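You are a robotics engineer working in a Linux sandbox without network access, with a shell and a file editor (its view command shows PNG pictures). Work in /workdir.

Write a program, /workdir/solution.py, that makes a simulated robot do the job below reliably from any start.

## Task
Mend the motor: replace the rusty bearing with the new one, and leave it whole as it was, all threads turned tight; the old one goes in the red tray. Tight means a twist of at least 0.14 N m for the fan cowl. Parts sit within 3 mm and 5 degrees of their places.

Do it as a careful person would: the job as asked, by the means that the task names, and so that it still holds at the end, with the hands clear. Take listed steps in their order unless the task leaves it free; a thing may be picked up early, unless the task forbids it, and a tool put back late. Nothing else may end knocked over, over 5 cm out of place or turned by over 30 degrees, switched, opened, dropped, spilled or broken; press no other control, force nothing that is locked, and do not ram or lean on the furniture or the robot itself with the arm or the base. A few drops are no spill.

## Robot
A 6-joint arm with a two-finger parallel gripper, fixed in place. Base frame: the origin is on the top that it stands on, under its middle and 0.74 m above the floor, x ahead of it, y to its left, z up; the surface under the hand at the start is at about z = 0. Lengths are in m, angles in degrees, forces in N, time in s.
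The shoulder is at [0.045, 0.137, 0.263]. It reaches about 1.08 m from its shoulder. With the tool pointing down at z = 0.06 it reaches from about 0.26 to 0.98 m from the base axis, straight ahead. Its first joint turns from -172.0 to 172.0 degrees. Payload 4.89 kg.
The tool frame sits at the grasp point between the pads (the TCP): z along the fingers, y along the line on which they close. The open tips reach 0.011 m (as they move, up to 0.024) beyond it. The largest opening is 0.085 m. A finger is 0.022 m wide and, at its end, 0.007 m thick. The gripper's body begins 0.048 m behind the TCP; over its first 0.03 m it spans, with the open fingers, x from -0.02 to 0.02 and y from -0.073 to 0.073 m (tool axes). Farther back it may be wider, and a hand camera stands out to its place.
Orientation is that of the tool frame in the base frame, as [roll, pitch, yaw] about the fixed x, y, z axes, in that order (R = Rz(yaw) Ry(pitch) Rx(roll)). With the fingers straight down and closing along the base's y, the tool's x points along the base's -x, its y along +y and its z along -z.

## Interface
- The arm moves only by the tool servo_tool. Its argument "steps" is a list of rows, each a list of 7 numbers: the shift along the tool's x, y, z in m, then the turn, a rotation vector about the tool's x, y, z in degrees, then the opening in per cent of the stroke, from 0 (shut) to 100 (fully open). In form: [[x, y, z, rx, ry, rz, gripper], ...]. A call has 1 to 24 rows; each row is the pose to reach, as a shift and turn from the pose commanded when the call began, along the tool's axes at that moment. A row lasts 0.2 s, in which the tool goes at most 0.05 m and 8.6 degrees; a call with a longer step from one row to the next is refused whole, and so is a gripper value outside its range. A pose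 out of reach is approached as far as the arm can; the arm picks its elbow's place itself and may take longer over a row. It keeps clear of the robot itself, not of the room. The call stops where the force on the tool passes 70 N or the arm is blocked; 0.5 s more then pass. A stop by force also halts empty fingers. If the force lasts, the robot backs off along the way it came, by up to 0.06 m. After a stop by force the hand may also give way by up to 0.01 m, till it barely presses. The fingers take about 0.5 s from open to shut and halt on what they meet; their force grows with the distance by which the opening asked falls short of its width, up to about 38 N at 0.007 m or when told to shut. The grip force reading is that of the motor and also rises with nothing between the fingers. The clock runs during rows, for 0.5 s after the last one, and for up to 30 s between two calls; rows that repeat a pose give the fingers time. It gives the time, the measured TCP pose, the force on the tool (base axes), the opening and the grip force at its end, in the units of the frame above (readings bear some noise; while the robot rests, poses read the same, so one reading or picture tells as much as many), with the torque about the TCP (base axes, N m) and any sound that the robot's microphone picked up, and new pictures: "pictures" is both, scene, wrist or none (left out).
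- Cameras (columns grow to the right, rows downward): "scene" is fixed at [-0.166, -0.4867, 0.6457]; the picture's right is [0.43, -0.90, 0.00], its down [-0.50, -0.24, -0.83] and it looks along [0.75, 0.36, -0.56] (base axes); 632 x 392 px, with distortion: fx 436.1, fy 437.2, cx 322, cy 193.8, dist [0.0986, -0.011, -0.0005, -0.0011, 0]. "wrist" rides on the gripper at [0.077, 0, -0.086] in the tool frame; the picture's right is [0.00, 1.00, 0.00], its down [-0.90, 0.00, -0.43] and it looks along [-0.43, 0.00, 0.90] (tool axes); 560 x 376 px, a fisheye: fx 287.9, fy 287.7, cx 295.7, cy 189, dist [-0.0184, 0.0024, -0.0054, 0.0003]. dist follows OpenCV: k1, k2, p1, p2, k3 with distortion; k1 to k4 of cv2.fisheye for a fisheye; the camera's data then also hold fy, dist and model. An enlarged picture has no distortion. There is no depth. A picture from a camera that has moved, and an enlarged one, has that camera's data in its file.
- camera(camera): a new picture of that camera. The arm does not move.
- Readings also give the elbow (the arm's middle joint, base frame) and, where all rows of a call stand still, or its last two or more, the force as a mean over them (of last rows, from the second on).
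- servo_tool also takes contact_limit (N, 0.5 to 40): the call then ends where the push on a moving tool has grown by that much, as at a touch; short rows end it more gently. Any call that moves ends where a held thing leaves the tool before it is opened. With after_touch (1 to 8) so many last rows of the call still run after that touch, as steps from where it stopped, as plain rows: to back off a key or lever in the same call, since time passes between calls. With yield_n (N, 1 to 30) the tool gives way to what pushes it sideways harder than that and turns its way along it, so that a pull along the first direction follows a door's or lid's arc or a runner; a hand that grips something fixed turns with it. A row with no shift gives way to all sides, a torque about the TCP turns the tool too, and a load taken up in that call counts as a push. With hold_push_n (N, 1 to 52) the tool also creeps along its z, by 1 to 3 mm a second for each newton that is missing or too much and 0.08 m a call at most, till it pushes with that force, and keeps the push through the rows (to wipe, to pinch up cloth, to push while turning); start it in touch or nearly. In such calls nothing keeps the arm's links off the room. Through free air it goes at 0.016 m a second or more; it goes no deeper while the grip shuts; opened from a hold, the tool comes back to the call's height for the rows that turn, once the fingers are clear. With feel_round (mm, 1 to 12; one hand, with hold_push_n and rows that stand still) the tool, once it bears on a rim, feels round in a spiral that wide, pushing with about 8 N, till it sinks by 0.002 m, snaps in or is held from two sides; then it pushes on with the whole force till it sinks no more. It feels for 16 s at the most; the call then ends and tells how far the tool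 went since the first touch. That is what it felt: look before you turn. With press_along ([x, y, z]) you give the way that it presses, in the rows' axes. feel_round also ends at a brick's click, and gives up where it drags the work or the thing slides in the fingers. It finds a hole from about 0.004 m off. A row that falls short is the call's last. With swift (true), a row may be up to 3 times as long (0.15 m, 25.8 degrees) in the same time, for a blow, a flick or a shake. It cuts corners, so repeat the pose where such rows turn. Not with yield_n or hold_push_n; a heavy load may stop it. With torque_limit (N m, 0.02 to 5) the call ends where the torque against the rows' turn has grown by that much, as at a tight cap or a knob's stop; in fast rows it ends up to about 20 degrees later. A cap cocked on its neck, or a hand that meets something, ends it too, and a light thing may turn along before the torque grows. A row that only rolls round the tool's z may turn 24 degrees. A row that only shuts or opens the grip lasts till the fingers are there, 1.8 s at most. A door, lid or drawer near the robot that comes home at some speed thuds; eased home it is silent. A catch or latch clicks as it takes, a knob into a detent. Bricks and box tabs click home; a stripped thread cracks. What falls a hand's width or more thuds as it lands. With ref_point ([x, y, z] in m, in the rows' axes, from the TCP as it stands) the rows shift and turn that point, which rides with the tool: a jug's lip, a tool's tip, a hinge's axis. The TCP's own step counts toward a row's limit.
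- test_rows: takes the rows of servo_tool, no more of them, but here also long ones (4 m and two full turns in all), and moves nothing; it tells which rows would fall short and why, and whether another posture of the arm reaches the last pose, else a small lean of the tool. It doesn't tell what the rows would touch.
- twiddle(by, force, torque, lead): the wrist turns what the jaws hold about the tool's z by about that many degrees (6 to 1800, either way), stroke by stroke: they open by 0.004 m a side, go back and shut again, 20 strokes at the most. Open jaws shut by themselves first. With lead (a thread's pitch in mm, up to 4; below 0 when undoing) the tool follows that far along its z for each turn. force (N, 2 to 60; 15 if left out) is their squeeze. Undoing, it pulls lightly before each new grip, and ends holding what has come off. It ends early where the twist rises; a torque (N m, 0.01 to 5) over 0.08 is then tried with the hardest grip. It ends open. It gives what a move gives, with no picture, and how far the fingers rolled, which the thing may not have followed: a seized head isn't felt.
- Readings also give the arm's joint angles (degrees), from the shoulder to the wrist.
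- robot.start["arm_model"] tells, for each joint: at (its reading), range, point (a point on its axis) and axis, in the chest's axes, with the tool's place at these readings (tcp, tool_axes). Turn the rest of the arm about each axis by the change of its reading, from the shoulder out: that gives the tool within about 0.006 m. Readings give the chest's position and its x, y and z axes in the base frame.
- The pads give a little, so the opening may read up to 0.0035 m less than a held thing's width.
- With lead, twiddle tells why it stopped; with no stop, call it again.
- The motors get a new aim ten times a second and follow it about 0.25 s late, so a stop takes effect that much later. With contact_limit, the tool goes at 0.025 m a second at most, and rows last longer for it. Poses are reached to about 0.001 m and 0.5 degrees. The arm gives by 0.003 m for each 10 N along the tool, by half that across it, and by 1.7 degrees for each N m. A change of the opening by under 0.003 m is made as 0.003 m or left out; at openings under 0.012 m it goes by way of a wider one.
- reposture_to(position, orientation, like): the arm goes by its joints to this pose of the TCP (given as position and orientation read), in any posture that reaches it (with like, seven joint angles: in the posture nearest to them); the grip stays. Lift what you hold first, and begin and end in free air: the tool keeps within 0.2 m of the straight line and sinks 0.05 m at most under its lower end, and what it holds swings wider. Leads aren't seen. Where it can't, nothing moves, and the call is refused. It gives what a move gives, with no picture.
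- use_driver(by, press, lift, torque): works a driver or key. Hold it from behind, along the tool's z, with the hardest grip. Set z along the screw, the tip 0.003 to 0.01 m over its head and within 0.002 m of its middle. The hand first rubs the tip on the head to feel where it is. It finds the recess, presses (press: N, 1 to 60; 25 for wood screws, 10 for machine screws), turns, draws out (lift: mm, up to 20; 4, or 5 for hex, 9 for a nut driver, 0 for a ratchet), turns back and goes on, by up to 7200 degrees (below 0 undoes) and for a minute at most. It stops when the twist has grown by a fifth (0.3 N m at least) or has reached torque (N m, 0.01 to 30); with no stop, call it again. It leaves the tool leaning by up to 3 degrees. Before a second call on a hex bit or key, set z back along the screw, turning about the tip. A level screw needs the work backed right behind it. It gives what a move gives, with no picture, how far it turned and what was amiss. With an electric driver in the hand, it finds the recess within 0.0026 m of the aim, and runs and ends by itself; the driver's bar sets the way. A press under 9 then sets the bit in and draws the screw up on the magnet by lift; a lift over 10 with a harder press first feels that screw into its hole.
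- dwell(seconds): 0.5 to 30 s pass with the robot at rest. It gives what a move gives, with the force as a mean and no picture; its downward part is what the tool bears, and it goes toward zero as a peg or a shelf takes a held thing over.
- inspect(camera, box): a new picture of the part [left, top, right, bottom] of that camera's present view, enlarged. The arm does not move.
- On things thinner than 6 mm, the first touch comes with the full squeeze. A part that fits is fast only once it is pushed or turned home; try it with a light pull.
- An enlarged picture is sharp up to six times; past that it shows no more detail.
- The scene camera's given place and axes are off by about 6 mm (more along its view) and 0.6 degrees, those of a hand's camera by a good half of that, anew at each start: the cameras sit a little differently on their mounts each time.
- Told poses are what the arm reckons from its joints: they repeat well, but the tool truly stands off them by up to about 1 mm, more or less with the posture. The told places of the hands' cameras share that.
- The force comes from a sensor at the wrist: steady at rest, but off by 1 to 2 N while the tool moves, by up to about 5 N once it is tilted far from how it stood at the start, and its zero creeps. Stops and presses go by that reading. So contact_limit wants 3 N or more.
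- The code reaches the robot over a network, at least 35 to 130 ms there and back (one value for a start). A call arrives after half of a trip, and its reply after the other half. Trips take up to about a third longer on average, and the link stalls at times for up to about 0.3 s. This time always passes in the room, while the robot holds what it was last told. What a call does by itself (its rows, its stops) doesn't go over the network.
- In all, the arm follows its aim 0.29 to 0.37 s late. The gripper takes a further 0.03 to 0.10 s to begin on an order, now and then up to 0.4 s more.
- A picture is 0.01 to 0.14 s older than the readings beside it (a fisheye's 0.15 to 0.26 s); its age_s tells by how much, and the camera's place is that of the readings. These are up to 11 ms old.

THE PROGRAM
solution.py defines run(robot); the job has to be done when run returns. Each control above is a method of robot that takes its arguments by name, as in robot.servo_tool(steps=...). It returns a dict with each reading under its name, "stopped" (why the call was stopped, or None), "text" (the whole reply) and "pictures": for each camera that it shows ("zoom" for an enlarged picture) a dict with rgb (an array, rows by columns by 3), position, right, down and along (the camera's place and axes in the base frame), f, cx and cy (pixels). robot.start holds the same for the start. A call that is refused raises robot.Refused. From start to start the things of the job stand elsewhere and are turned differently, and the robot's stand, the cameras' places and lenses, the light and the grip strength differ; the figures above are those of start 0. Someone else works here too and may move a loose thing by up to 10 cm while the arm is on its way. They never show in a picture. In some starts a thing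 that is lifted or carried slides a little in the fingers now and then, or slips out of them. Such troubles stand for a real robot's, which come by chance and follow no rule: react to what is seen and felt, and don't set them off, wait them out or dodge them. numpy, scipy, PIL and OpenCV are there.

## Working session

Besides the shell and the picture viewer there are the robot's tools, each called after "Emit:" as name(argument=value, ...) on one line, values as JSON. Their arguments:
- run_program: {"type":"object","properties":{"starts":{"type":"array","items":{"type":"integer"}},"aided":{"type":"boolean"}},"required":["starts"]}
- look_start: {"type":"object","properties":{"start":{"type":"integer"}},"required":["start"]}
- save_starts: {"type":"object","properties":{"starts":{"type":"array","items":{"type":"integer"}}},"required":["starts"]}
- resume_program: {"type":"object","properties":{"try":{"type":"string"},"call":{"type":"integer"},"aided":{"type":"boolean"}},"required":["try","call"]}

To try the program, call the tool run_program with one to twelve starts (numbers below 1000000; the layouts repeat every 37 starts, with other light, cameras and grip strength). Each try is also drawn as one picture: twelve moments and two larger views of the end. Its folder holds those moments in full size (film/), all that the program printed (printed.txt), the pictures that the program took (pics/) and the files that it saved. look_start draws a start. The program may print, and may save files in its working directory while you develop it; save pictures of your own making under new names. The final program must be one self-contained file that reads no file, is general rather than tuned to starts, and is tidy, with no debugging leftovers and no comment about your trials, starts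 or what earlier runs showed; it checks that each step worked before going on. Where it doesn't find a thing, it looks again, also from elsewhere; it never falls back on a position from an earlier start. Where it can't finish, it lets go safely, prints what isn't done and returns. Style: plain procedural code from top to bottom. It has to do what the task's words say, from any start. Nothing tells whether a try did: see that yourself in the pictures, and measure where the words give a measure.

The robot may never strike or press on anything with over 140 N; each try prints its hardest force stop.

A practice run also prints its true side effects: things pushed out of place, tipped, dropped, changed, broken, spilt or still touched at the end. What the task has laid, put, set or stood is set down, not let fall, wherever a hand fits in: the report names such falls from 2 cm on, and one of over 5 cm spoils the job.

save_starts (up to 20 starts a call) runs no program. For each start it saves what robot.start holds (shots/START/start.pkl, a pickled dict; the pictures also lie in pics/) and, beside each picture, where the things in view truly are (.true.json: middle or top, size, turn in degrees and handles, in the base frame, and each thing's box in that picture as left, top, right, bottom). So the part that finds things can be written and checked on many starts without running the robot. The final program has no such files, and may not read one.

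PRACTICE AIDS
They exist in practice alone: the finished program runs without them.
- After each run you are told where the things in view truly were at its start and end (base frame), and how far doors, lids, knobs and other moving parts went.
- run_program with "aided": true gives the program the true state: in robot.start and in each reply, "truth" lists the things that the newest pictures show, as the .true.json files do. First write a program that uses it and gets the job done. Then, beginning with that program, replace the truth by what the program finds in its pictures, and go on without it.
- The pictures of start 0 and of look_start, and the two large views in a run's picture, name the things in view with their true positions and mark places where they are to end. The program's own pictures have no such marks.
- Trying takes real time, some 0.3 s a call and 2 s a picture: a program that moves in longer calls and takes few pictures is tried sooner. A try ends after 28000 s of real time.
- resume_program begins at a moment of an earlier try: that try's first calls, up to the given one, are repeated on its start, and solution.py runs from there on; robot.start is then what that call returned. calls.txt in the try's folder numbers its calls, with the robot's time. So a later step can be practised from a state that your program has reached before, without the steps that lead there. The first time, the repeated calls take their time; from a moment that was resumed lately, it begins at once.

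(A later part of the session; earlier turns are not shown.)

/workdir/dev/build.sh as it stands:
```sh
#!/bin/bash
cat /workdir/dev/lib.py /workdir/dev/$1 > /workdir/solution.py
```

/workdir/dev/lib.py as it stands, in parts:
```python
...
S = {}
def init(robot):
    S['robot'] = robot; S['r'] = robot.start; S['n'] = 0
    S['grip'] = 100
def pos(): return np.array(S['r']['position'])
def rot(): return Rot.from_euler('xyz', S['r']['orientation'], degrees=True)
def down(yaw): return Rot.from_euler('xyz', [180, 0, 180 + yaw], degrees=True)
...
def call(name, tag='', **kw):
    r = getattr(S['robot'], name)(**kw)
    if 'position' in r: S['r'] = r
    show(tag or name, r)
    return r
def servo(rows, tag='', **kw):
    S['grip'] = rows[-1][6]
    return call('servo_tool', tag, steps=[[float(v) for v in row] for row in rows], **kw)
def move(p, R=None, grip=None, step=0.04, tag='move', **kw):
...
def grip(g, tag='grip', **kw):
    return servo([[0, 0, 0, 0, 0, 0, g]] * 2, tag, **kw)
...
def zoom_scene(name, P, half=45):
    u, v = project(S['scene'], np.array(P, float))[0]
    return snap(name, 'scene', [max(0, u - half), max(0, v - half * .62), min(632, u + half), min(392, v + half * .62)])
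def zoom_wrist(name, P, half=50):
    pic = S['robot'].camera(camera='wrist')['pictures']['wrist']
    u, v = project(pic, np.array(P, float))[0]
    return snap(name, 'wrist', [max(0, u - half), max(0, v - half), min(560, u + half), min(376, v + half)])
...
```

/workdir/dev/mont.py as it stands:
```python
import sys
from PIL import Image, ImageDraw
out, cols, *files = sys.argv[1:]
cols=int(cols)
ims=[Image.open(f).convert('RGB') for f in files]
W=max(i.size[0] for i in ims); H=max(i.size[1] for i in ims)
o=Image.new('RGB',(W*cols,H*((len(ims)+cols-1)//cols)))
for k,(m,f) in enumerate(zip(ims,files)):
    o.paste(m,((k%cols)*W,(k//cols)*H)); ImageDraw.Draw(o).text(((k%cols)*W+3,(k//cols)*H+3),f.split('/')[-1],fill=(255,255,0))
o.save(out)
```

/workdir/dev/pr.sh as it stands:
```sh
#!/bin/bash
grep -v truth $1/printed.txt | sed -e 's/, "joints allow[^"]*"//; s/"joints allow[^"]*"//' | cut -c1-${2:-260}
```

View /workdir/pics/m.png

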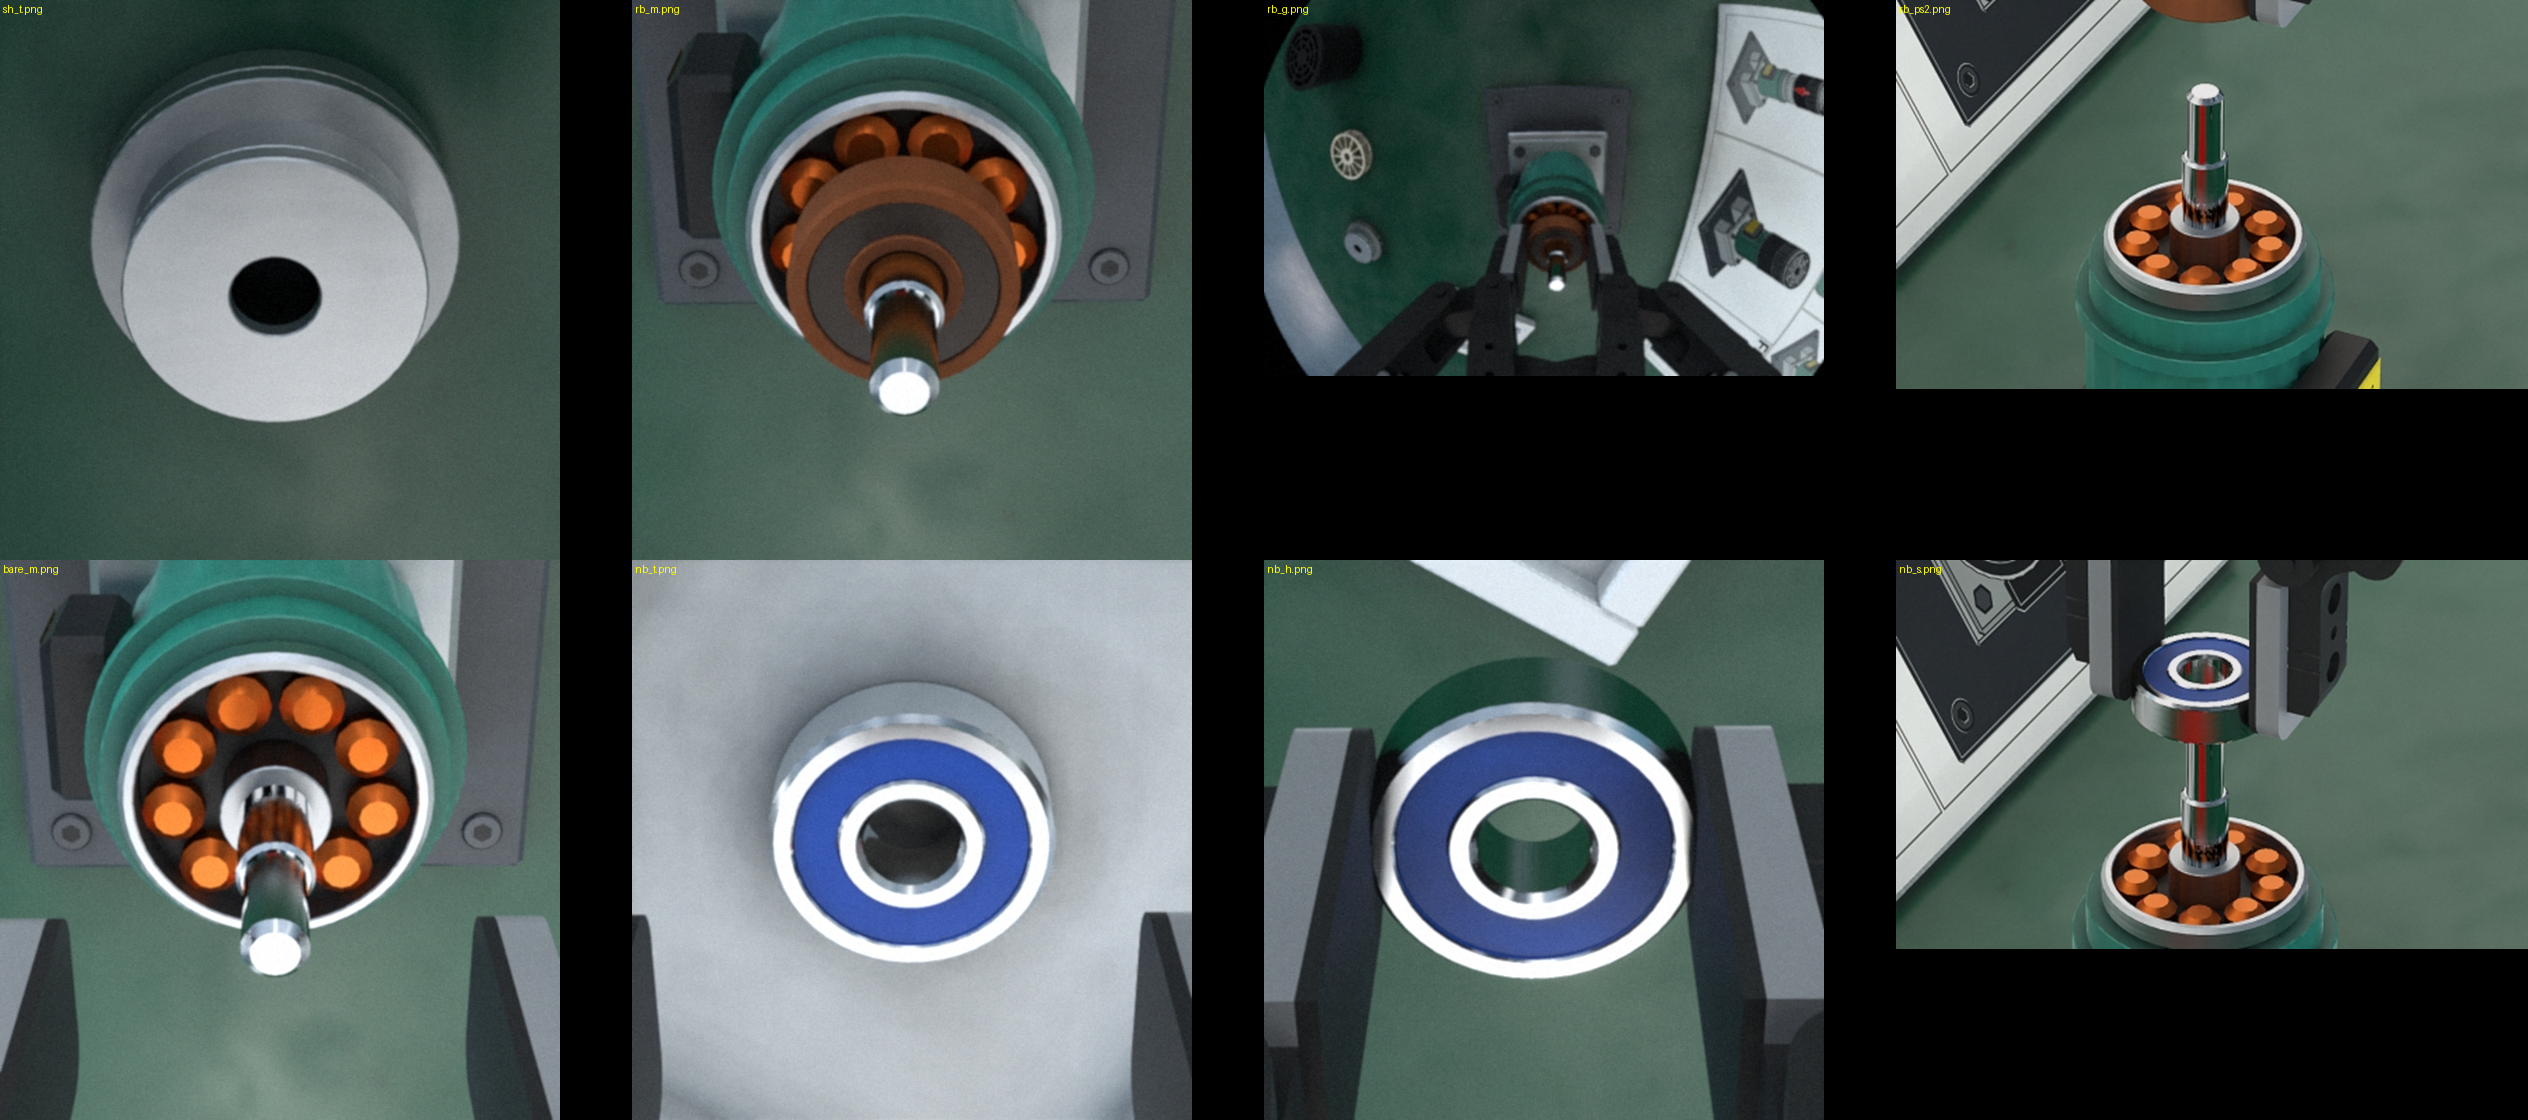

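```bash
cd /workdir/dev; cat >> lib.py <<'EOF'
def push(n, d=0.002, fmax=45):
    for i in range(n):
        r = servo([[0, 0, d / 2, 0, 0, 0, 0], [0, 0, d, 0, 0, 0, 0], [0, 0, d, 0, 0, 0, 0], [0, 0, d, 0, 0, 0, 0]], 'push')
        if r['wrist_force'][2] > fmax: break
def settle(p, R):
    for i in range(3):
        if np.linalg.norm(pos() - p) < 0.00025 and np.degrees((rot().inv() * R).magnitude()) < 0.15: break
        move(p, R, tag='settle')
def fetch(c, z, g):
    move([*pos()[:2], 0.22], down(0))
    move([*c, 0.22], down(0), grip=g)
    move([*c, z + 0.03], down(0))
    move([*c, z], down(0), contact_limit=4)
    grip(0)
    move([*c, 0.23], down(0))
EOF
cat > e6.py <<'EOF'
def run(robot):
    init(robot)
    S['scene'] = robot.camera(camera='scene')['pictures']['scene']
    m = np.array([0.55, -0.165]); S['grip'] = 0
    settle(np.array([*m, 0.167]), down(0))
    move([*m, 0.128], down(0), contact_limit=4, step=0.003)
    push(16)
    zoom_scene('nb_in', [*m, 0.12], 30)
    servo([[0, 0, -0.012, 0, 0, 0, 0]] * 2)
    grip(55)
    move([*m, 0.2], down(0))
    zoom_scene('nb_in2', [*m, 0.12], 30)
    fetch([0.631, -0.385], 0.0245, 80)
    move([*m, 0.23], down(0))
    move([*m, 0.168], down(0))
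    settle(np.array([*m, 0.167]), down(0))
    zoom_wrist('sh_h', [*m, 0.16], 80)
    move([*m, 0.115], down(0), contact_limit=4, step=0.003)
    push(16)
    zoom_scene('sh_in', [*m, 0.12], 30)
    servo([[0, 0, -0.012, 0, 0, 0, 0]] * 2)
    grip(80)
    move([*m, 0.2], down(0))
    fetch([0.53, -0.365], 0.024, 80)
    move([*m, 0.23], down(0))
    move([*m, 0.168], down(0))
    settle(np.array([*m, 0.167]), down(0))
    zoom_wrist('fan_h', [*m, 0.16], 80)
    move([*m, 0.14], down(0), contact_limit=4, step=0.003)
    push(16)
    zoom_scene('fan_in', [*m, 0.12], 30)
    servo([[0, 0, -0.012, 0, 0, 0, 0]] * 2)
    grip(80)
    move([*m, 0.2], down(0))
    fetch([0.43, -0.365], 0.037, 100)
    move([*m, 0.23], down(0))
    move([*m, 0.195], down(0))
    settle(np.array([*m, 0.193]), down(0))
    zoom_wrist('cowl_h', [*m, 0.2], 110)
    move([*m, 0.12], down(0), contact_limit=4, step=0.003)
    zoom_scene('cowl_in', [*m, 0.12], 40)
EOF
./build.sh e6.py
```

```text
(no output)
```

Emit:
resume_program(try="007_start0", call=128, aided=true)

```text
start 0: the program ran to its end; ended at 356 s after 105 calls; force stops 0; side effects: rm cowl is still touched; picture: runs/008_start0/film.png
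truly, at the start (base frame, m): new bearing middle [0.768, -0.273, 0.009], turned -32.0 degrees; motor fan middle [0.55, -0.165, 0.129], turned 0.0 degrees; fan cowl middle [0.55, -0.165, 0.116], turned 0.0 degrees; red tray top [0.31, -0.19, 0.004], turned 0.0 degrees; leaflet middle [0.619, 0.054, 0.133], turned -2.0 degrees
truly, at the end (base frame, m): motor fan middle [0.55, -0.165, 0.13], turned -9.0 degrees; fan cowl middle [0.55, -0.165, 0.119], turned 1.0 degrees; rusty bearing middle [0.31, -0.191, 0.009], turned 10.0 degrees; red tray top [0.308, -0.188, 0.004], turned 0.0 degrees; leaflet middle [0.619, 0.054, 0.133], turned -2.0 degrees; red tray middle [0.308, -0.188, 0.015], turned 0.0 degrees; white spares tray middle [0.768, -0.273, 0.007], turned -32.0 degrees
ts allow a turn about the tool's z of: [230.0, -110.0]"]
[move] t=346.7 p=[0.5488, -0.164, 0.2297] o=[180.0, 0.3, -179.7] F=[-0.1, 0.0, -0.2] M=[0.02, -0.05, 0.01] w=0.0562 gf=37.4 j6=-34.0 stop=None ["joints allow a turn about the tool's z of: [200.0, -140.0]"]
[move] t=347.6 p=[0.5501, -0.1661, 0.1955] o=[-179.8, -0.1, 179.9] F=[0.2, 0.1, 0.4] M=[-0.03, 0.03, -0.01] w=0.0562 gf=37.9 j6=-33.5 stop=None ["joints allow a turn about the tool's z of: [200.0, -140.0]"]
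[settle] t=348.5 p=[0.5504, -0.1645, 0.1925] o=[-179.8, -0.1, 179.9] F=[-0.4, 0.0, 0.5] M=[0.01, -0.05, 0.0] w=0.0562 gf=37.1 j6=-33.3 stop=None ["joints allow a turn about the tool's z of: [200.0, -140.0]"]
[settle] t=349.4 p=[0.5496, -0.1651, 0.1934] o=[179.5, 0.1, 179.8] F=[-0.1, 0.3, 0.0] M=[-0.03, -0.01, 0.01] w=0.0562 gf=37.3 j6=-33.7 stop=None ["joints allow a turn about the tool's z of: [210.0, -140.0]"]
[settle] t=350.3 p=[0.5497, -0.1651, 0.1933] o=[-179.8, -0.1, -179.7] F=[0.2, 0.0, -0.2] M=[0.01, 0.03, 0.0] w=0.0562 gf=37.7 j6=-33.9 stop=None ["joints allow a turn about the tool's z of: [200.0, -140.0]"]
   truth cowl_h [('new bearing', [0.55, -0.165, 0.111], [0.03, 0.03, 0.009], -32.0, 0, [0.106, 0.115]), ('rear end shield', [0.55, -0.165, 0.109], [0.05, 0.05, 0.023], -3.0, 0, [0.097, 0.12]), ('motor fan', [0.55, -0.165, 0.13], [0.046, 0.046, 0.014], -9.0, 0, [0.123, 0.137]), ('fan cowl', [0.549, -0.165, 0.184], [0.056, 0.056, 0.056], 1.0, 0, [0.155, 0.212]), ('rusty bearing', [0.31, -0.191, 0.009], [0.03, 0.03, 0.009], 10.0, 0, [0.004, 0.013])]
[move] t=355.9 p=[0.5502, -0.1652, 0.1288] o=[179.9, -0.1, -179.7] F=[-1.2, 5.8, 3.5] M=[-1.2, 0.29, 0.04] w=0.0562 gf=38.0 j6=-33.9 stop=stopped in row 24: the force on the tool changed by as much as was asked; the commanded pose now lies on the row's line, as far along as the tool got ["joints allow a turn about the tool's z of: [200.0, -140.0]", "stopped in row 24: the force on the tool changed by as much as was asked; the commanded pose now lies on the row's line, as far along as the tool got"]
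   truth cowl_in [('new bearing', [0.55, -0.165, 0.111], [0.03, 0.03, 0.009], -32.0, 0, [0.106, 0.115]), ('rear end shield', [0.55, -0.165, 0.109], [0.05, 0.05, 0.023], -3.0, 0, [0.097, 0.12]), ('motor fan', [0.55, -0.165, 0.13], [0.046, 0.046, 0.014], -9.0, 0, [0.123, 0.137]), ('fan cowl', [0.55, -0.165, 0.119], [0.056, 0.056, 0.056], 1.0, 0, [0.091, 0.147]), ('rusty bearing', [0.31, -0.191, 0.009], [0.03, 0.03, 0.009], 10.0, 0, [0.004, 0.013])]
```

```bash
cd /workdir/runs/008_start0; ../../dev/pr.sh . 400| grep -v '^\[move.*None' | sed -e "s/stop=None//; s/'mean force[^']*'//; s/ gf=[0-9.]* j6=[-0-9.]*//; s/: the force on the tool.*//" | cut -c1-170; grep -n truth printed.txt | grep _in | cut -c1-330; tail -3 calls.txt; python3 ../../dev/mont.py ../../pics/m.png 4 nb_in2.png sh_h.png sh_in.png fan_h.png fan_in.png cowl_h.png cowl_in.png
```

```text
[settle] t=214.4 p=[0.5498, -0.165, 0.1662] o=[179.7, -0.2, 179.7] F=[0.0, 0.7, 0.2] M=[-0.08, -0.01, -0.01] w=0.0299  []
[settle] t=215.3 p=[0.5498, -0.1645, 0.167] o=[179.9, 0.4, -179.8] F=[0.1, 0.2, -0.1] M=[-0.02, -0.01, -0.01] w=0.0299  []
[settle] t=216.2 p=[0.5505, -0.1657, 0.1671] o=[-179.8, 0.0, -179.8] F=[-0.1, 0.4, -0.4] M=[-0.06, -0.03, 0.01] w=0.0299  []
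[move] t=218.7 p=[0.5507, -0.1652, 0.1458] o=[-179.9, 0.0, 179.7] F=[0.4, 0.6, -0.2] M=[-0.06, -0.05, 0.02] w=0.0299 stop=stopped in row 10
[push] t=220.2 p=[0.5508, -0.1652, 0.1458] o=[-179.9, 0.0, 179.7] F=[-0.6, 0.7, 3.0] M=[-0.02, -0.02, 0.01] w=0.0299  []
[push] t=221.7 p=[0.5508, -0.1652, 0.1457] o=[-179.8, 0.0, 179.7] F=[-1.6, 1.6, 8.1] M=[-0.02, 0.04, 0.0] w=0.0299  []
[push] t=223.2 p=[0.5508, -0.1652, 0.1439] o=[-179.9, 0.0, 179.7] F=[-1.6, 1.9, 8.9] M=[0.0, 0.02, 0.01] w=0.0299  []
[push] t=224.7 p=[0.5508, -0.1652, 0.1438] o=[-179.9, 0.0, 179.7] F=[-3.2, 2.5, 13.9] M=[0.0, 0.06, 0.0] w=0.0299  []
[push] t=226.2 p=[0.5508, -0.1652, 0.1434] o=[-179.9, -0.1, 179.7] F=[-4.0, 3.2, 17.7] M=[0.02, 0.08, 0.01] w=0.0299  []
[push] t=227.7 p=[0.5509, -0.1653, 0.1416] o=[-179.9, -0.1, 179.7] F=[-4.0, 3.0, 18.2] M=[0.02, 0.09, 0.01] w=0.0299  []
[push] t=229.1 p=[0.5511, -0.1653, 0.1405] o=[-179.9, -0.1, 179.7] F=[-4.5, 3.6, 21.6] M=[0.0, 0.15, 0.01] w=0.0299  []
[push] t=230.6 p=[0.5509, -0.1652, 0.1383] o=[-179.9, -0.1, 179.7] F=[-5.1, 3.8, 21.5] M=[-0.02, 0.09, 0.0] w=0.0299  []
[push] t=232.1 p=[0.5511, -0.1652, 0.1364] o=[-179.9, -0.1, 179.7] F=[-5.0, 3.8, 21.4] M=[0.05, 0.14, -0.01] w=0.0299  []
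[push] t=233.6 p=[0.5511, -0.1652, 0.1347] o=[-179.9, 0.1, 179.7] F=[-3.0, 5.2, 21.3] M=[0.06, 0.1, 0.01] w=0.0299  []
[push] t=235.1 p=[0.551, -0.1653, 0.1331] o=[-179.9, 0.0, 179.7] F=[-5.8, 4.5, 22.1] M=[0.01, 0.14, 0.02] w=0.0299  []
[push] t=236.6 p=[0.5507, -0.1655, 0.1312] o=[-180.0, 0.1, 179.7] F=[-3.3, 4.9, 22.9] M=[0.1, 0.07, 0.03] w=0.0299  []
[push] t=238.1 p=[0.5511, -0.1654, 0.1296] o=[-179.9, 0.1, 179.7] F=[-2.7, 5.2, 23.4] M=[0.07, 0.04, 0.04] w=0.0299  []
[push] t=239.5 p=[0.5514, -0.1652, 0.1268] o=[-179.9, 0.2, 179.7] F=[-2.4, 5.1, 21.1] M=[0.02, -0.04, 0.03] w=0.0299  []
[push] t=241.0 p=[0.5516, -0.1653, 0.1257] o=[-179.9, 0.1, 179.7] F=[-2.9, 5.4, 23.4] M=[0.07, 0.06, 0.03] w=0.0299  []
[push] t=242.5 p=[0.5516, -0.1653, 0.1256] o=[-179.9, 0.2, 179.7] F=[-3.6, 3.2, 28.1] M=[0.13, 0.05, 0.02] w=0.0299  []
[servo_tool] t=243.8 p=[0.5516, -0.1653, 0.1257] o=[-179.9, 0.1, 179.7] F=[4.9, -2.0, -3.1] M=[0.05, -0.14, -0.01] w=0.0299  []
[grip] t=245.5 p=[0.5517, -0.1653, 0.1256] o=[-179.9, 0.1, 179.7] F=[-0.3, 0.4, 0.4] M=[-0.06, -0.05, 0.01] w=0.0464  []
[grip] t=255.2 p=[0.6303, -0.3852, 0.0246] o=[180.0, -0.1, -179.8] F=[0.2, 0.5, 0.8] M=[-0.04, 0.01, 0.0] w=0.05  []
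[settle] t=260.9 p=[0.55, -0.1655, 0.1663] o=[-179.9, 0.0, -179.8] F=[0.0, 0.4, 0.2] M=[-0.04, -0.01, 0.0] w=0.05  []
[settle] t=261.8 p=[0.55, -0.1652, 0.1672] o=[179.6, -0.2, 179.7] F=[-0.2, 0.0, 0.0] M=[0.0, -0.04, 0.0] w=0.05  []
[settle] t=262.7 p=[0.5496, -0.1643, 0.1668] o=[-179.8, 0.0, -179.8] F=[-0.1, 0.4, 0.0] M=[-0.05, -0.02, 0.01] w=0.05  []
[move] t=267.1 p=[0.55, -0.1653, 0.1218] o=[-179.9, 0.1, -179.9] F=[0.1, 0.2, 1.3] M=[-0.05, -0.04, 0.0] w=0.05 stop=stopped in row 18
[push] t=268.6 p=[0.55, -0.1653, 0.1218] o=[-179.9, 0.1, -179.9] F=[-1.2, 0.9, 6.0] M=[0.0, 0.0, 0.02] w=0.05  []
[push] t=270.1 p=[0.55, -0.1653, 0.1217] o=[-179.9, 0.1, -179.9] F=[-2.7, 1.6, 11.6] M=[0.04, 0.02, 0.0] w=0.05  []
[push] t=271.6 p=[0.55, -0.1653, 0.1217] o=[-179.9, 0.1, -179.9] F=[-3.9, 2.7, 16.5] M=[0.02, 0.09, 0.0] w=0.05  []
[push] t=273.1 p=[0.55, -0.1653, 0.1216] o=[-179.9, 0.1, -179.9] F=[-5.1, 3.2, 21.3] M=[0.07, 0.1, 0.01] w=0.05  []
[push] t=274.6 p=[0.5503, -0.1654, 0.1196] o=[-179.8, 0.2, -179.9] F=[-4.9, 3.2, 21.9] M=[0.02, 0.06, 0.02] w=0.05  []
[push] t=276.1 p=[0.5506, -0.1653, 0.1181] o=[-179.8, 0.2, -179.9] F=[-4.7, 2.8, 21.7] M=[0.05, 0.05, 0.02] w=0.05  []
[push] t=277.5 p=[0.5509, -0.1655, 0.1165] o=[-179.8, 0.2, -179.8] F=[-4.9, 3.0, 22.0] M=[0.08, 0.05, 0.03] w=0.05  []
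[push] t=279.0 p=[0.5511, -0.1656, 0.1161] o=[179.9, 0.2, 179.9] F=[-6.4, 3.3, 25.9] M=[0.18, 0.14, 0.07] w=0.05  []
[push] t=280.5 p=[0.5512, -0.1654, 0.116] o=[179.7, 0.2, 179.9] F=[-5.8, 4.4, 30.9] M=[0.28, 0.13, 0.06] w=0.05  []
[push] t=282.0 p=[0.5512, -0.1654, 0.1159] o=[179.7, 0.3, 179.8] F=[-6.1, 5.7, 35.9] M=[0.33, 0.15, 0.04] w=0.05  []
[push] t=283.5 p=[0.5512, -0.1654, 0.1158] o=[179.7, 0.4, 179.8] F=[-7.7, 6.4, 40.9] M=[0.37, 0.15, 0.06] w=0.05  []
[push] t=285.0 p=[0.5512, -0.1654, 0.1156] o=[179.6, 0.4, 179.9] F=[-8.7, 6.9, 45.8] M=[0.43, 0.16, 0.07] w=0.05  []
[servo_tool] t=286.3 p=[0.5512, -0.1654, 0.1157] o=[179.7, 0.3, 179.9] F=[-1.1, 3.0, 15.7] M=[0.24, 0.01, 0.05] w=0.05  []
[grip] t=288.4 p=[0.5512, -0.1653, 0.116] o=[179.7, 0.3, 179.9] F=[-0.3, 0.0, 0.3] M=[0.0, -0.04, 0.0] w=0.068  []
[grip] t=297.9 p=[0.5293, -0.3651, 0.0245] o=[-179.8, -0.4, 179.9] F=[0.1, 0.7, 0.2] M=[-0.1, 0.01, 0.01] w=0.0457  []
[settle] t=303.7 p=[0.5502, -0.1653, 0.1672] o=[-179.9, -0.2, 179.9] F=[0.2, 0.4, 0.6] M=[-0.05, 0.02, 0.01] w=0.0457  []
[settle] t=304.6 p=[0.5496, -0.1643, 0.1661] o=[179.9, 0.3, 179.9] F=[0.2, 0.2, 0.8] M=[-0.03, 0.02, 0.02] w=0.0457  []
[settle] t=305.5 p=[0.5503, -0.1653, 0.1672] o=[-179.9, -0.1, 179.9] F=[0.2, 0.4, 0.4] M=[-0.06, 0.02, 0.0] w=0.0457  []
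[move] t=307.2 p=[0.5496, -0.1649, 0.1601] o=[-179.9, -0.2, 179.9] F=[0.1, 0.0, 0.9] M=[0.0, 0.05, 0.01] w=0.0457 stop=stopped in row 5
[push] t=308.7 p=[0.5496, -0.1649, 0.1601] o=[-179.9, -0.2, 179.9] F=[-1.1, 1.0, 5.7] M=[-0.01, 0.08, 0.0] w=0.0457  []
[push] t=310.2 p=[0.5496, -0.165, 0.1601] o=[-179.9, -0.2, 179.9] F=[-2.4, 1.9, 10.7] M=[0.0, 0.11, 0.0] w=0.0457  []
[push] t=311.7 p=[0.5496, -0.165, 0.1601] o=[-179.9, -0.2, 179.9] F=[-3.6, 2.6, 15.9] M=[0.03, 0.18, 0.0] w=0.0457  []
[push] t=313.2 p=[0.5497, -0.165, 0.1598] o=[-179.9, -0.2, 179.8] F=[-4.5, 3.1, 20.1] M=[0.07, 0.2, -0.01] w=0.0457  []
[push] t=314.6 p=[0.5495, -0.1649, 0.1504] o=[-179.9, -0.2, 179.9] F=[-1.0, 0.1, -0.2] M=[-0.02, 0.03, 0.01] w=0.0457  []
[push] t=316.1 p=[0.5493, -0.1652, 0.1479] o=[-179.9, -0.2, 179.9] F=[-0.6, 0.3, 0.8] M=[-0.04, 0.01, 0.01] w=0.0457  []
[push] t=317.6 p=[0.5493, -0.1653, 0.1477] o=[180.0, -0.1, 179.9] F=[-3.3, 3.3, 5.8] M=[-0.01, 0.01, 0.01] w=0.0457  []
[push] t=319.1 p=[0.5492, -0.1653, 0.1476] o=[-179.8, 0.1, 179.9] F=[-3.0, 1.7, 7.6] M=[-0.03, -0.03, 0.01] w=0.0457  []
[push] t=320.6 p=[0.5496, -0.1651, 0.1472] o=[-179.9, 0.1, 179.9] F=[-3.9, 2.2, 11.9] M=[0.0, -0.04, 0.02] w=0.0457  []
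[push] t=322.1 p=[0.5496, -0.1651, 0.1471] o=[-179.9, 0.1, 179.9] F=[-5.7, 3.2, 18.0] M=[0.03, 0.03, 0.02] w=0.0457  []
[push] t=323.6 p=[0.5496, -0.1651, 0.147] o=[-179.9, 0.0, 179.9] F=[-7.2, 4.0, 23.2] M=[0.06, 0.05, 0.01] w=0.0457  []
[push] t=325.1 p=[0.5498, -0.1652, 0.1466] o=[-179.9, 0.0, 179.9] F=[-7.1, 4.5, 27.0] M=[0.1, 0.16, 0.02] w=0.0457  []
[push] t=326.5 p=[0.55, -0.1651, 0.1452] o=[-179.9, 0.0, 179.9] F=[-6.8, 4.5, 27.5] M=[0.1, 0.12, 0.01] w=0.0457  []
[push] t=328.0 p=[0.5508, -0.1655, 0.1433] o=[-179.9, 0.0, 179.9] F=[-7.2, 4.8, 28.7] M=[0.08, 0.11, 0.01] w=0.0457  []
[push] t=329.5 p=[0.5507, -0.1652, 0.1425] o=[-179.9, 0.1, 179.9] F=[-5.4, 6.5, 32.5] M=[0.11, 0.14, 0.0] w=0.0457  []
[push] t=331.0 p=[0.5512, -0.1654, 0.1402] o=[-179.9, 0.1, 179.9] F=[-4.0, 6.2, 29.5] M=[0.06, 0.07, 0.0] w=0.0457  []
[servo_tool] t=332.3 p=[0.5508, -0.1652, 0.1405] o=[-179.9, 0.0, 179.9] F=[2.8, -0.2, 1.1] M=[-0.06, -0.04, 0.0] w=0.0457  []
[grip] t=333.6 p=[0.5498, -0.1657, 0.1404] o=[-179.9, 0.0, 179.9] F=[0.1, 0.6, 0.3] M=[-0.08, 0.01, -0.01] w=0.0684  []
[grip] t=343.1 p=[0.4304, -0.3649, 0.0378] o=[-180.0, 0.0, 179.9] F=[0.0, 0.3, 0.5] M=[-0.04, 0.0, -0.01] w=0.0562  []
[settle] t=348.5 p=[0.5504, -0.1645, 0.1925] o=[-179.8, -0.1, 179.9] F=[-0.4, 0.0, 0.5] M=[0.01, -0.05, 0.0] w=0.0562  []
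[settle] t=349.4 p=[0.5496, -0.1651, 0.1934] o=[179.5, 0.1, 179.8] F=[-0.1, 0.3, 0.0] M=[-0.03, -0.01, 0.01] w=0.0562  []
[settle] t=350.3 p=[0.5497, -0.1651, 0.1933] o=[-179.8, -0.1, -179.7] F=[0.2, 0.0, -0.2] M=[0.01, 0.03, 0.0] w=0.0562  []
[move] t=355.9 p=[0.5502, -0.1652, 0.1288] o=[179.9, -0.1, -179.7] F=[-1.2, 5.8, 3.5] M=[-1.2, 0.29, 0.04] w=0.0562 stop=stopped in row 24
21:   truth nb_in [('new bearing', [0.55, -0.165, 0.111], [0.03, 0.03, 0.009], -32.0, 0, [0.106, 0.115]), ('rear end shield', [0.631, -0.385, 0.012], [0.05, 0.05, 0.023], -1.0, 0, [0.0, 0.023]), ('motor fan', [0.53, -0.365, 0.007], [0.046, 0.046, 0.014], -6.0, 0, [0.0, 0.014]), ('fan cowl', [0.43, -0.365, 0.028], [0.056, 0.056, 
25:   truth nb_in2 [('new bearing', [0.55, -0.165, 0.111], [0.03, 0.03, 0.009], -32.0, 0, [0.106, 0.115]), ('rear end shield', [0.631, -0.385, 0.012], [0.05, 0.05, 0.023], -1.0, 0, [0.0, 0.023]), ('motor fan', [0.53, -0.365, 0.007], [0.046, 0.046, 0.014], -6.0, 0, [0.0, 0.014]), ('fan cowl', [0.43, -0.365, 0.028], [0.056, 0.056,
51:   truth sh_in [('new bearing', [0.55, -0.165, 0.111], [0.03, 0.03, 0.009], -32.0, 0, [0.106, 0.115]), ('rear end shield', [0.55, -0.165, 0.109], [0.05, 0.05, 0.023], -3.0, 0, [0.097, 0.12]), ('motor fan', [0.53, -0.365, 0.007], [0.046, 0.046, 0.014], -6.0, 0, [0.0, 0.014]), ('fan cowl', [0.43, -0.365, 0.028], [0.056, 0.056, 
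84:   truth fan_in [('new bearing', [0.55, -0.165, 0.111], [0.03, 0.03, 0.009], -32.0, 0, [0.106, 0.115]), ('rear end shield', [0.55, -0.165, 0.109], [0.05, 0.05, 0.023], -3.0, 0, [0.097, 0.12]), ('motor fan', [0.55, -0.165, 0.13], [0.046, 0.046, 0.014], -9.0, 0, [0.123, 0.137]), ('fan cowl', [0.43, -0.365, 0.028], [0.056, 0.056
101:   truth cowl_in [('new bearing', [0.55, -0.165, 0.111], [0.03, 0.03, 0.009], -32.0, 0, [0.106, 0.115]), ('rear end shield', [0.55, -0.165, 0.109], [0.05, 0.05, 0.023], -3.0, 0, [0.097, 0.12]), ('motor fan', [0.55, -0.165, 0.13], [0.046, 0.046, 0.014], -9.0, 0, [0.123, 0.137]), ('fan cowl', [0.55, -0.165, 0.119], [0.056, 0.0
231 350.4 s inspect
232 355.9 s servo_tool
233 355.9 s inspect
```

View /workdir/pics/m.png

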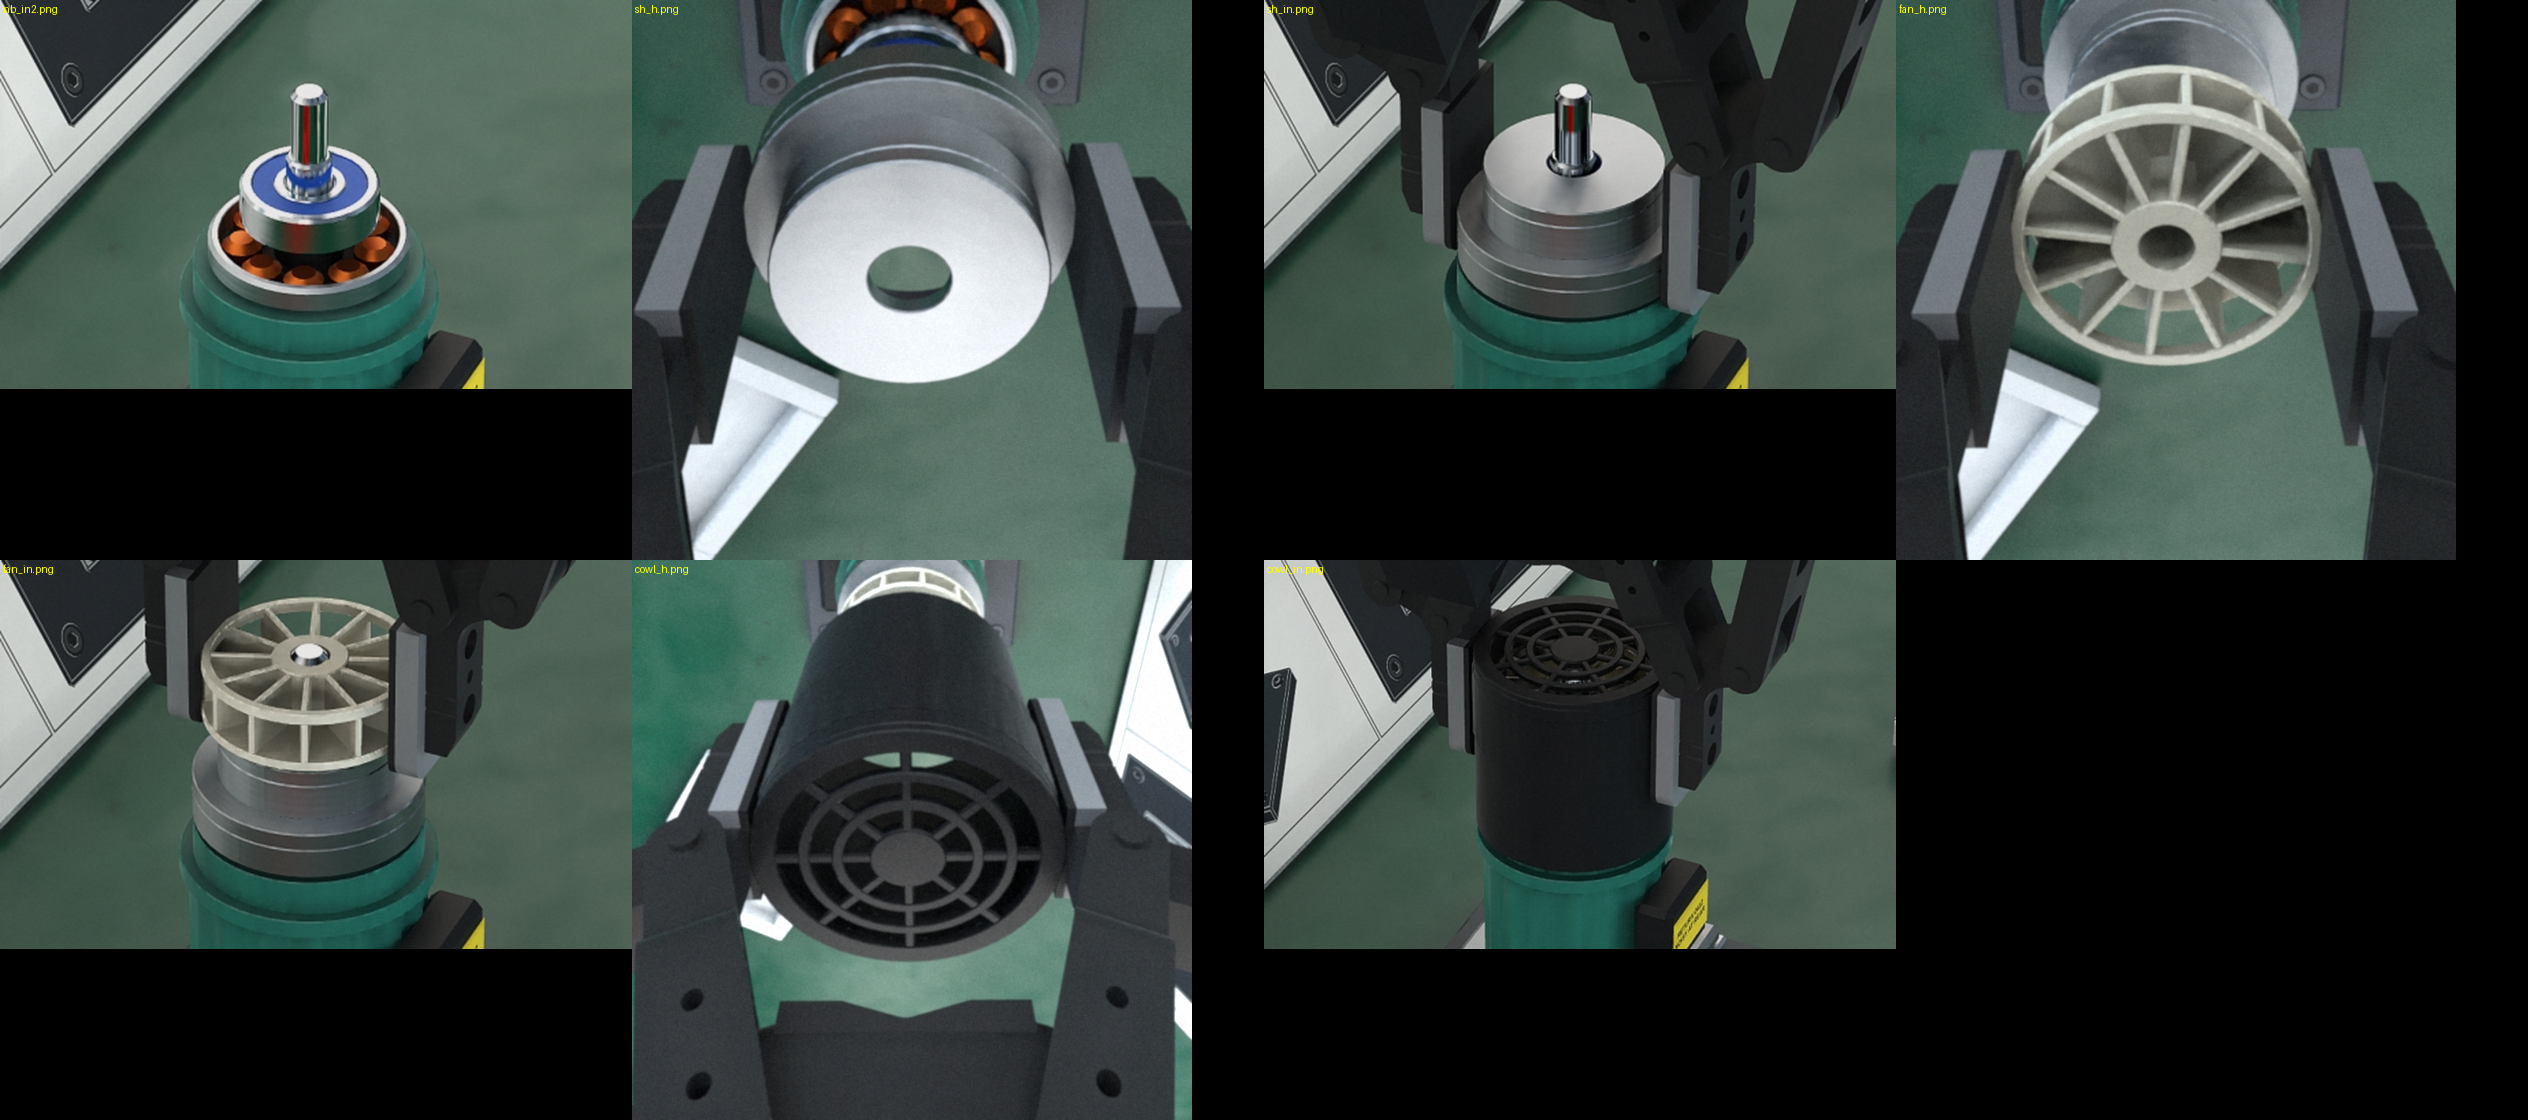

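```bash
cd /workdir/dev; awk '$2>283 && $2<294' ../runs/008_start0/calls.txt; cat > e7.py <<'EOF'
def run(robot):
    init(robot)
    S['scene'] = robot.camera(camera='scene')['pictures']['scene']
    m = np.array([0.55, -0.165]); S['grip'] = 80
    move([*m, 0.165], down(0), grip=20)
    move([*m, 0.135], down(0), contact_limit=4, step=0.003)
    for i in range(11):
        r = servo([[0, 0, 0.001, 0, 0, 0, 20]] + [[0, 0, 0.002, 0, 0, 0, 20]] * 3, 'press')
        if r['wrist_force'][2] > 55: break
    zoom_scene('sh_in', [*m, 0.12], 30)
    servo([[0, 0, -0.03, 0, 0, 0, 20]] * 2)
    move([*m, 0.2], down(0))
    fetch([0.53, -0.365], 0.024, 80)
    move([*m, 0.23], down(0))
    move([*m, 0.168], down(0))
    move([*m + [0.001, 0.0007], 0.166], down(0))
    move([*m + [0.001, 0.0007], 0.14], down(0), contact_limit=4, step=0.003)
    r = servo([[0, 0, 0, 0, 0, 0, 0]] * 4, 'feel', hold_push_n=14, feel_round=3)
    zoom_scene('fan_in0', [*m, 0.12], 30)
    grip(80)
    move([*m, 0.18], down(0))
    move([*m, 0.175], down(0), grip=15)
    move([*m, 0.15], down(0), contact_limit=4, step=0.003)
    for i in range(11):
        r = servo([[0, 0, 0.001, 0, 0, 0, 15]] + [[0, 0, 0.002, 0, 0, 0, 15]] * 3, 'press')
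        if r['wrist_force'][2] > 55: break
    zoom_scene('fan_in', [*m, 0.12], 30)
    servo([[0, 0, -0.03, 0, 0, 0, 15]] * 2)
    move([*m, 0.2], down(0))
    fetch([0.43, -0.365], 0.037, 100)
    move([*m, 0.23], down(0))
    move([*m, 0.195], down(0))
    move([*m, 0.14], down(0), contact_limit=4, step=0.003)
    for i in range(9):
        r = servo([[0, 0, 0.001, 0, 0, 0, 0]] + [[0, 0, 0.002, 0, 0, 0, 0]] * 3, 'cowl')
        if r['wrist_force'][2] > 6: break
    zoom_scene('cowl_in', [*m, 0.12], 40)
    r = call('twiddle', by=1440, lead=2, force=30, torque=0.25)
    zoom_scene('cowl_in2', [*m, 0.12], 40)
EOF
./build.sh e7.py
```

```text
179 283.5 s servo_tool
180 285.0 s servo_tool
181 285.0 s inspect
182 286.3 s servo_tool
183 288.4 s servo_tool
184 289.7 s servo_tool
185 290.6 s servo_tool
186 292.4 s servo_tool
```

Emit:
resume_program(try="008_start0", call=184, aided=true)

```text
start 0: the program ran to its end; ended at 438 s after 67 calls; force stops 0; side effects: none; picture: runs/009_start0/film.png
truly, at the start (base frame, m): new bearing middle [0.768, -0.273, 0.009], turned -32.0 degrees; motor fan middle [0.55, -0.165, 0.129], turned 0.0 degrees; fan cowl middle [0.55, -0.165, 0.116], turned 0.0 degrees; red tray top [0.31, -0.19, 0.004], turned 0.0 degrees; leaflet middle [0.619, 0.054, 0.133], turned -2.0 degrees
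truly, at the end (base frame, m): motor fan middle [0.55, -0.165, 0.129], turned -9.0 degrees; fan cowl middle [0.55, -0.165, 0.116], turned 1.0 degrees; rusty bearing middle [0.31, -0.191, 0.009], turned 10.0 degrees; red tray top [0.308, -0.188, 0.004], turned 0.0 degrees; leaflet middle [0.619, 0.054, 0.133], turned -2.0 degrees; red tray middle [0.308, -0.188, 0.015], turned 0.0 degrees; white spares tray middle [0.768, -0.273, 0.007], turned -32.0 degrees
0.51, 0.04]', "joints allow a turn about the tool's z of: [200.0, -140.0]"]
[cowl] t=380.5 p=[0.5503, -0.1654, 0.132] o=[-179.9, 0.1, 179.9] F=[0.0, 0.4, -0.1] M=[-0.05, -0.02, 0.0] w=0.0562 gf=37.8 j6=-33.6 stop=None ['mean force: [-0.01, 0.47, 0.09]', "joints allow a turn about the tool's z of: [200.0, -140.0]"]
[cowl] t=382.0 p=[0.5502, -0.1654, 0.1299] o=[-180.0, 0.1, 179.9] F=[-0.1, 0.4, 0.4] M=[-0.05, 0.01, 0.0] w=0.0562 gf=37.4 j6=-33.6 stop=None ['mean force: [-0.18, 0.39, 0.31]', "joints allow a turn about the tool's z of: [200.0, -140.0]"]
[cowl] t=383.5 p=[0.55, -0.165, 0.1282] o=[-180.0, 0.0, 179.9] F=[-1.6, 1.9, 1.1] M=[-0.06, 0.01, 0.0] w=0.0562 gf=37.6 j6=-33.6 stop=None ['mean force: [-1.21, 1.62, 0.73]', "joints allow a turn about the tool's z of: [200.0, -140.0]"]
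[cowl] t=384.9 p=[0.55, -0.165, 0.1281] o=[-180.0, 0.0, 179.9] F=[-1.8, 2.0, 5.4] M=[-0.05, 0.05, 0.01] w=0.0562 gf=37.8 j6=-33.6 stop=None ['mean force: [-1.86, 1.93, 5.58]', "joints allow a turn about the tool's z of: [200.0, -140.0]"]
[cowl] t=386.4 p=[0.55, -0.165, 0.1281] o=[-180.0, 0.0, 179.9] F=[-3.4, 2.6, 10.7] M=[0.0, 0.06, 0.01] w=0.0562 gf=37.1 j6=-33.6 stop=None ['mean force: [-3.19, 2.69, 10.75]', "joints allow a turn about the tool's z of: [200.0, -140.0]"]
   truth cowl_in [('new bearing', [0.55, -0.165, 0.111], [0.03, 0.03, 0.009], -32.0, 0, [0.106, 0.115]), ('rear end shield', [0.55, -0.165, 0.108], [0.05, 0.05, 0.023], -3.0, 0, [0.096, 0.119]), ('motor fan', [0.55, -0.165, 0.129], [0.046, 0.046, 0.014], -9.0, 0, [0.122, 0.136]), ('fan cowl', [0.55, -0.165, 0.119], [0.056, 0.056, 0.056], 0.0, 0, [0.091, 0.147]), ('rusty bearing', [0.31, -0.191, 0.009], [0.03, 0.03, 0.009], 10.0, 0, [0.004, 0.013])]
[twiddle] t=437.7 p=[0.55, -0.1654, 0.1255] o=[-179.9, 0.0, 59.2] F=[-0.1, 0.1, 0.0] M=[0.0, -0.01, 0.0] w=0.0695 gf=0.1 j6=87.1 stop=the twist at the wrist rose to the torque asked for ['mean force: [0.33, 0.44, 0.18]', 'fingers rolled: 665.0', 'strokes: 6', 'stopped: the twist at the wrist rose to the torque asked for']
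   truth cowl_in2 [('new bearing', [0.55, -0.165, 0.111], [0.03, 0.03, 0.009], -32.0, 0, [0.106, 0.115]), ('rear end shield', [0.55, -0.165, 0.108], [0.05, 0.05, 0.023], -3.0, 0, [0.096, 0.119]), ('motor fan', [0.55, -0.165, 0.129], [0.046, 0.046, 0.014], -9.0, 0, [0.122, 0.136]), ('fan cowl', [0.55, -0.165, 0.116], [0.056, 0.056, 0.056], 1.0, 0, [0.088, 0.144]), ('rusty bearing', [0.31, -0.191, 0.009], [0.03, 0.03, 0.009], 10.0, 0, [0.004, 0.013])]
```

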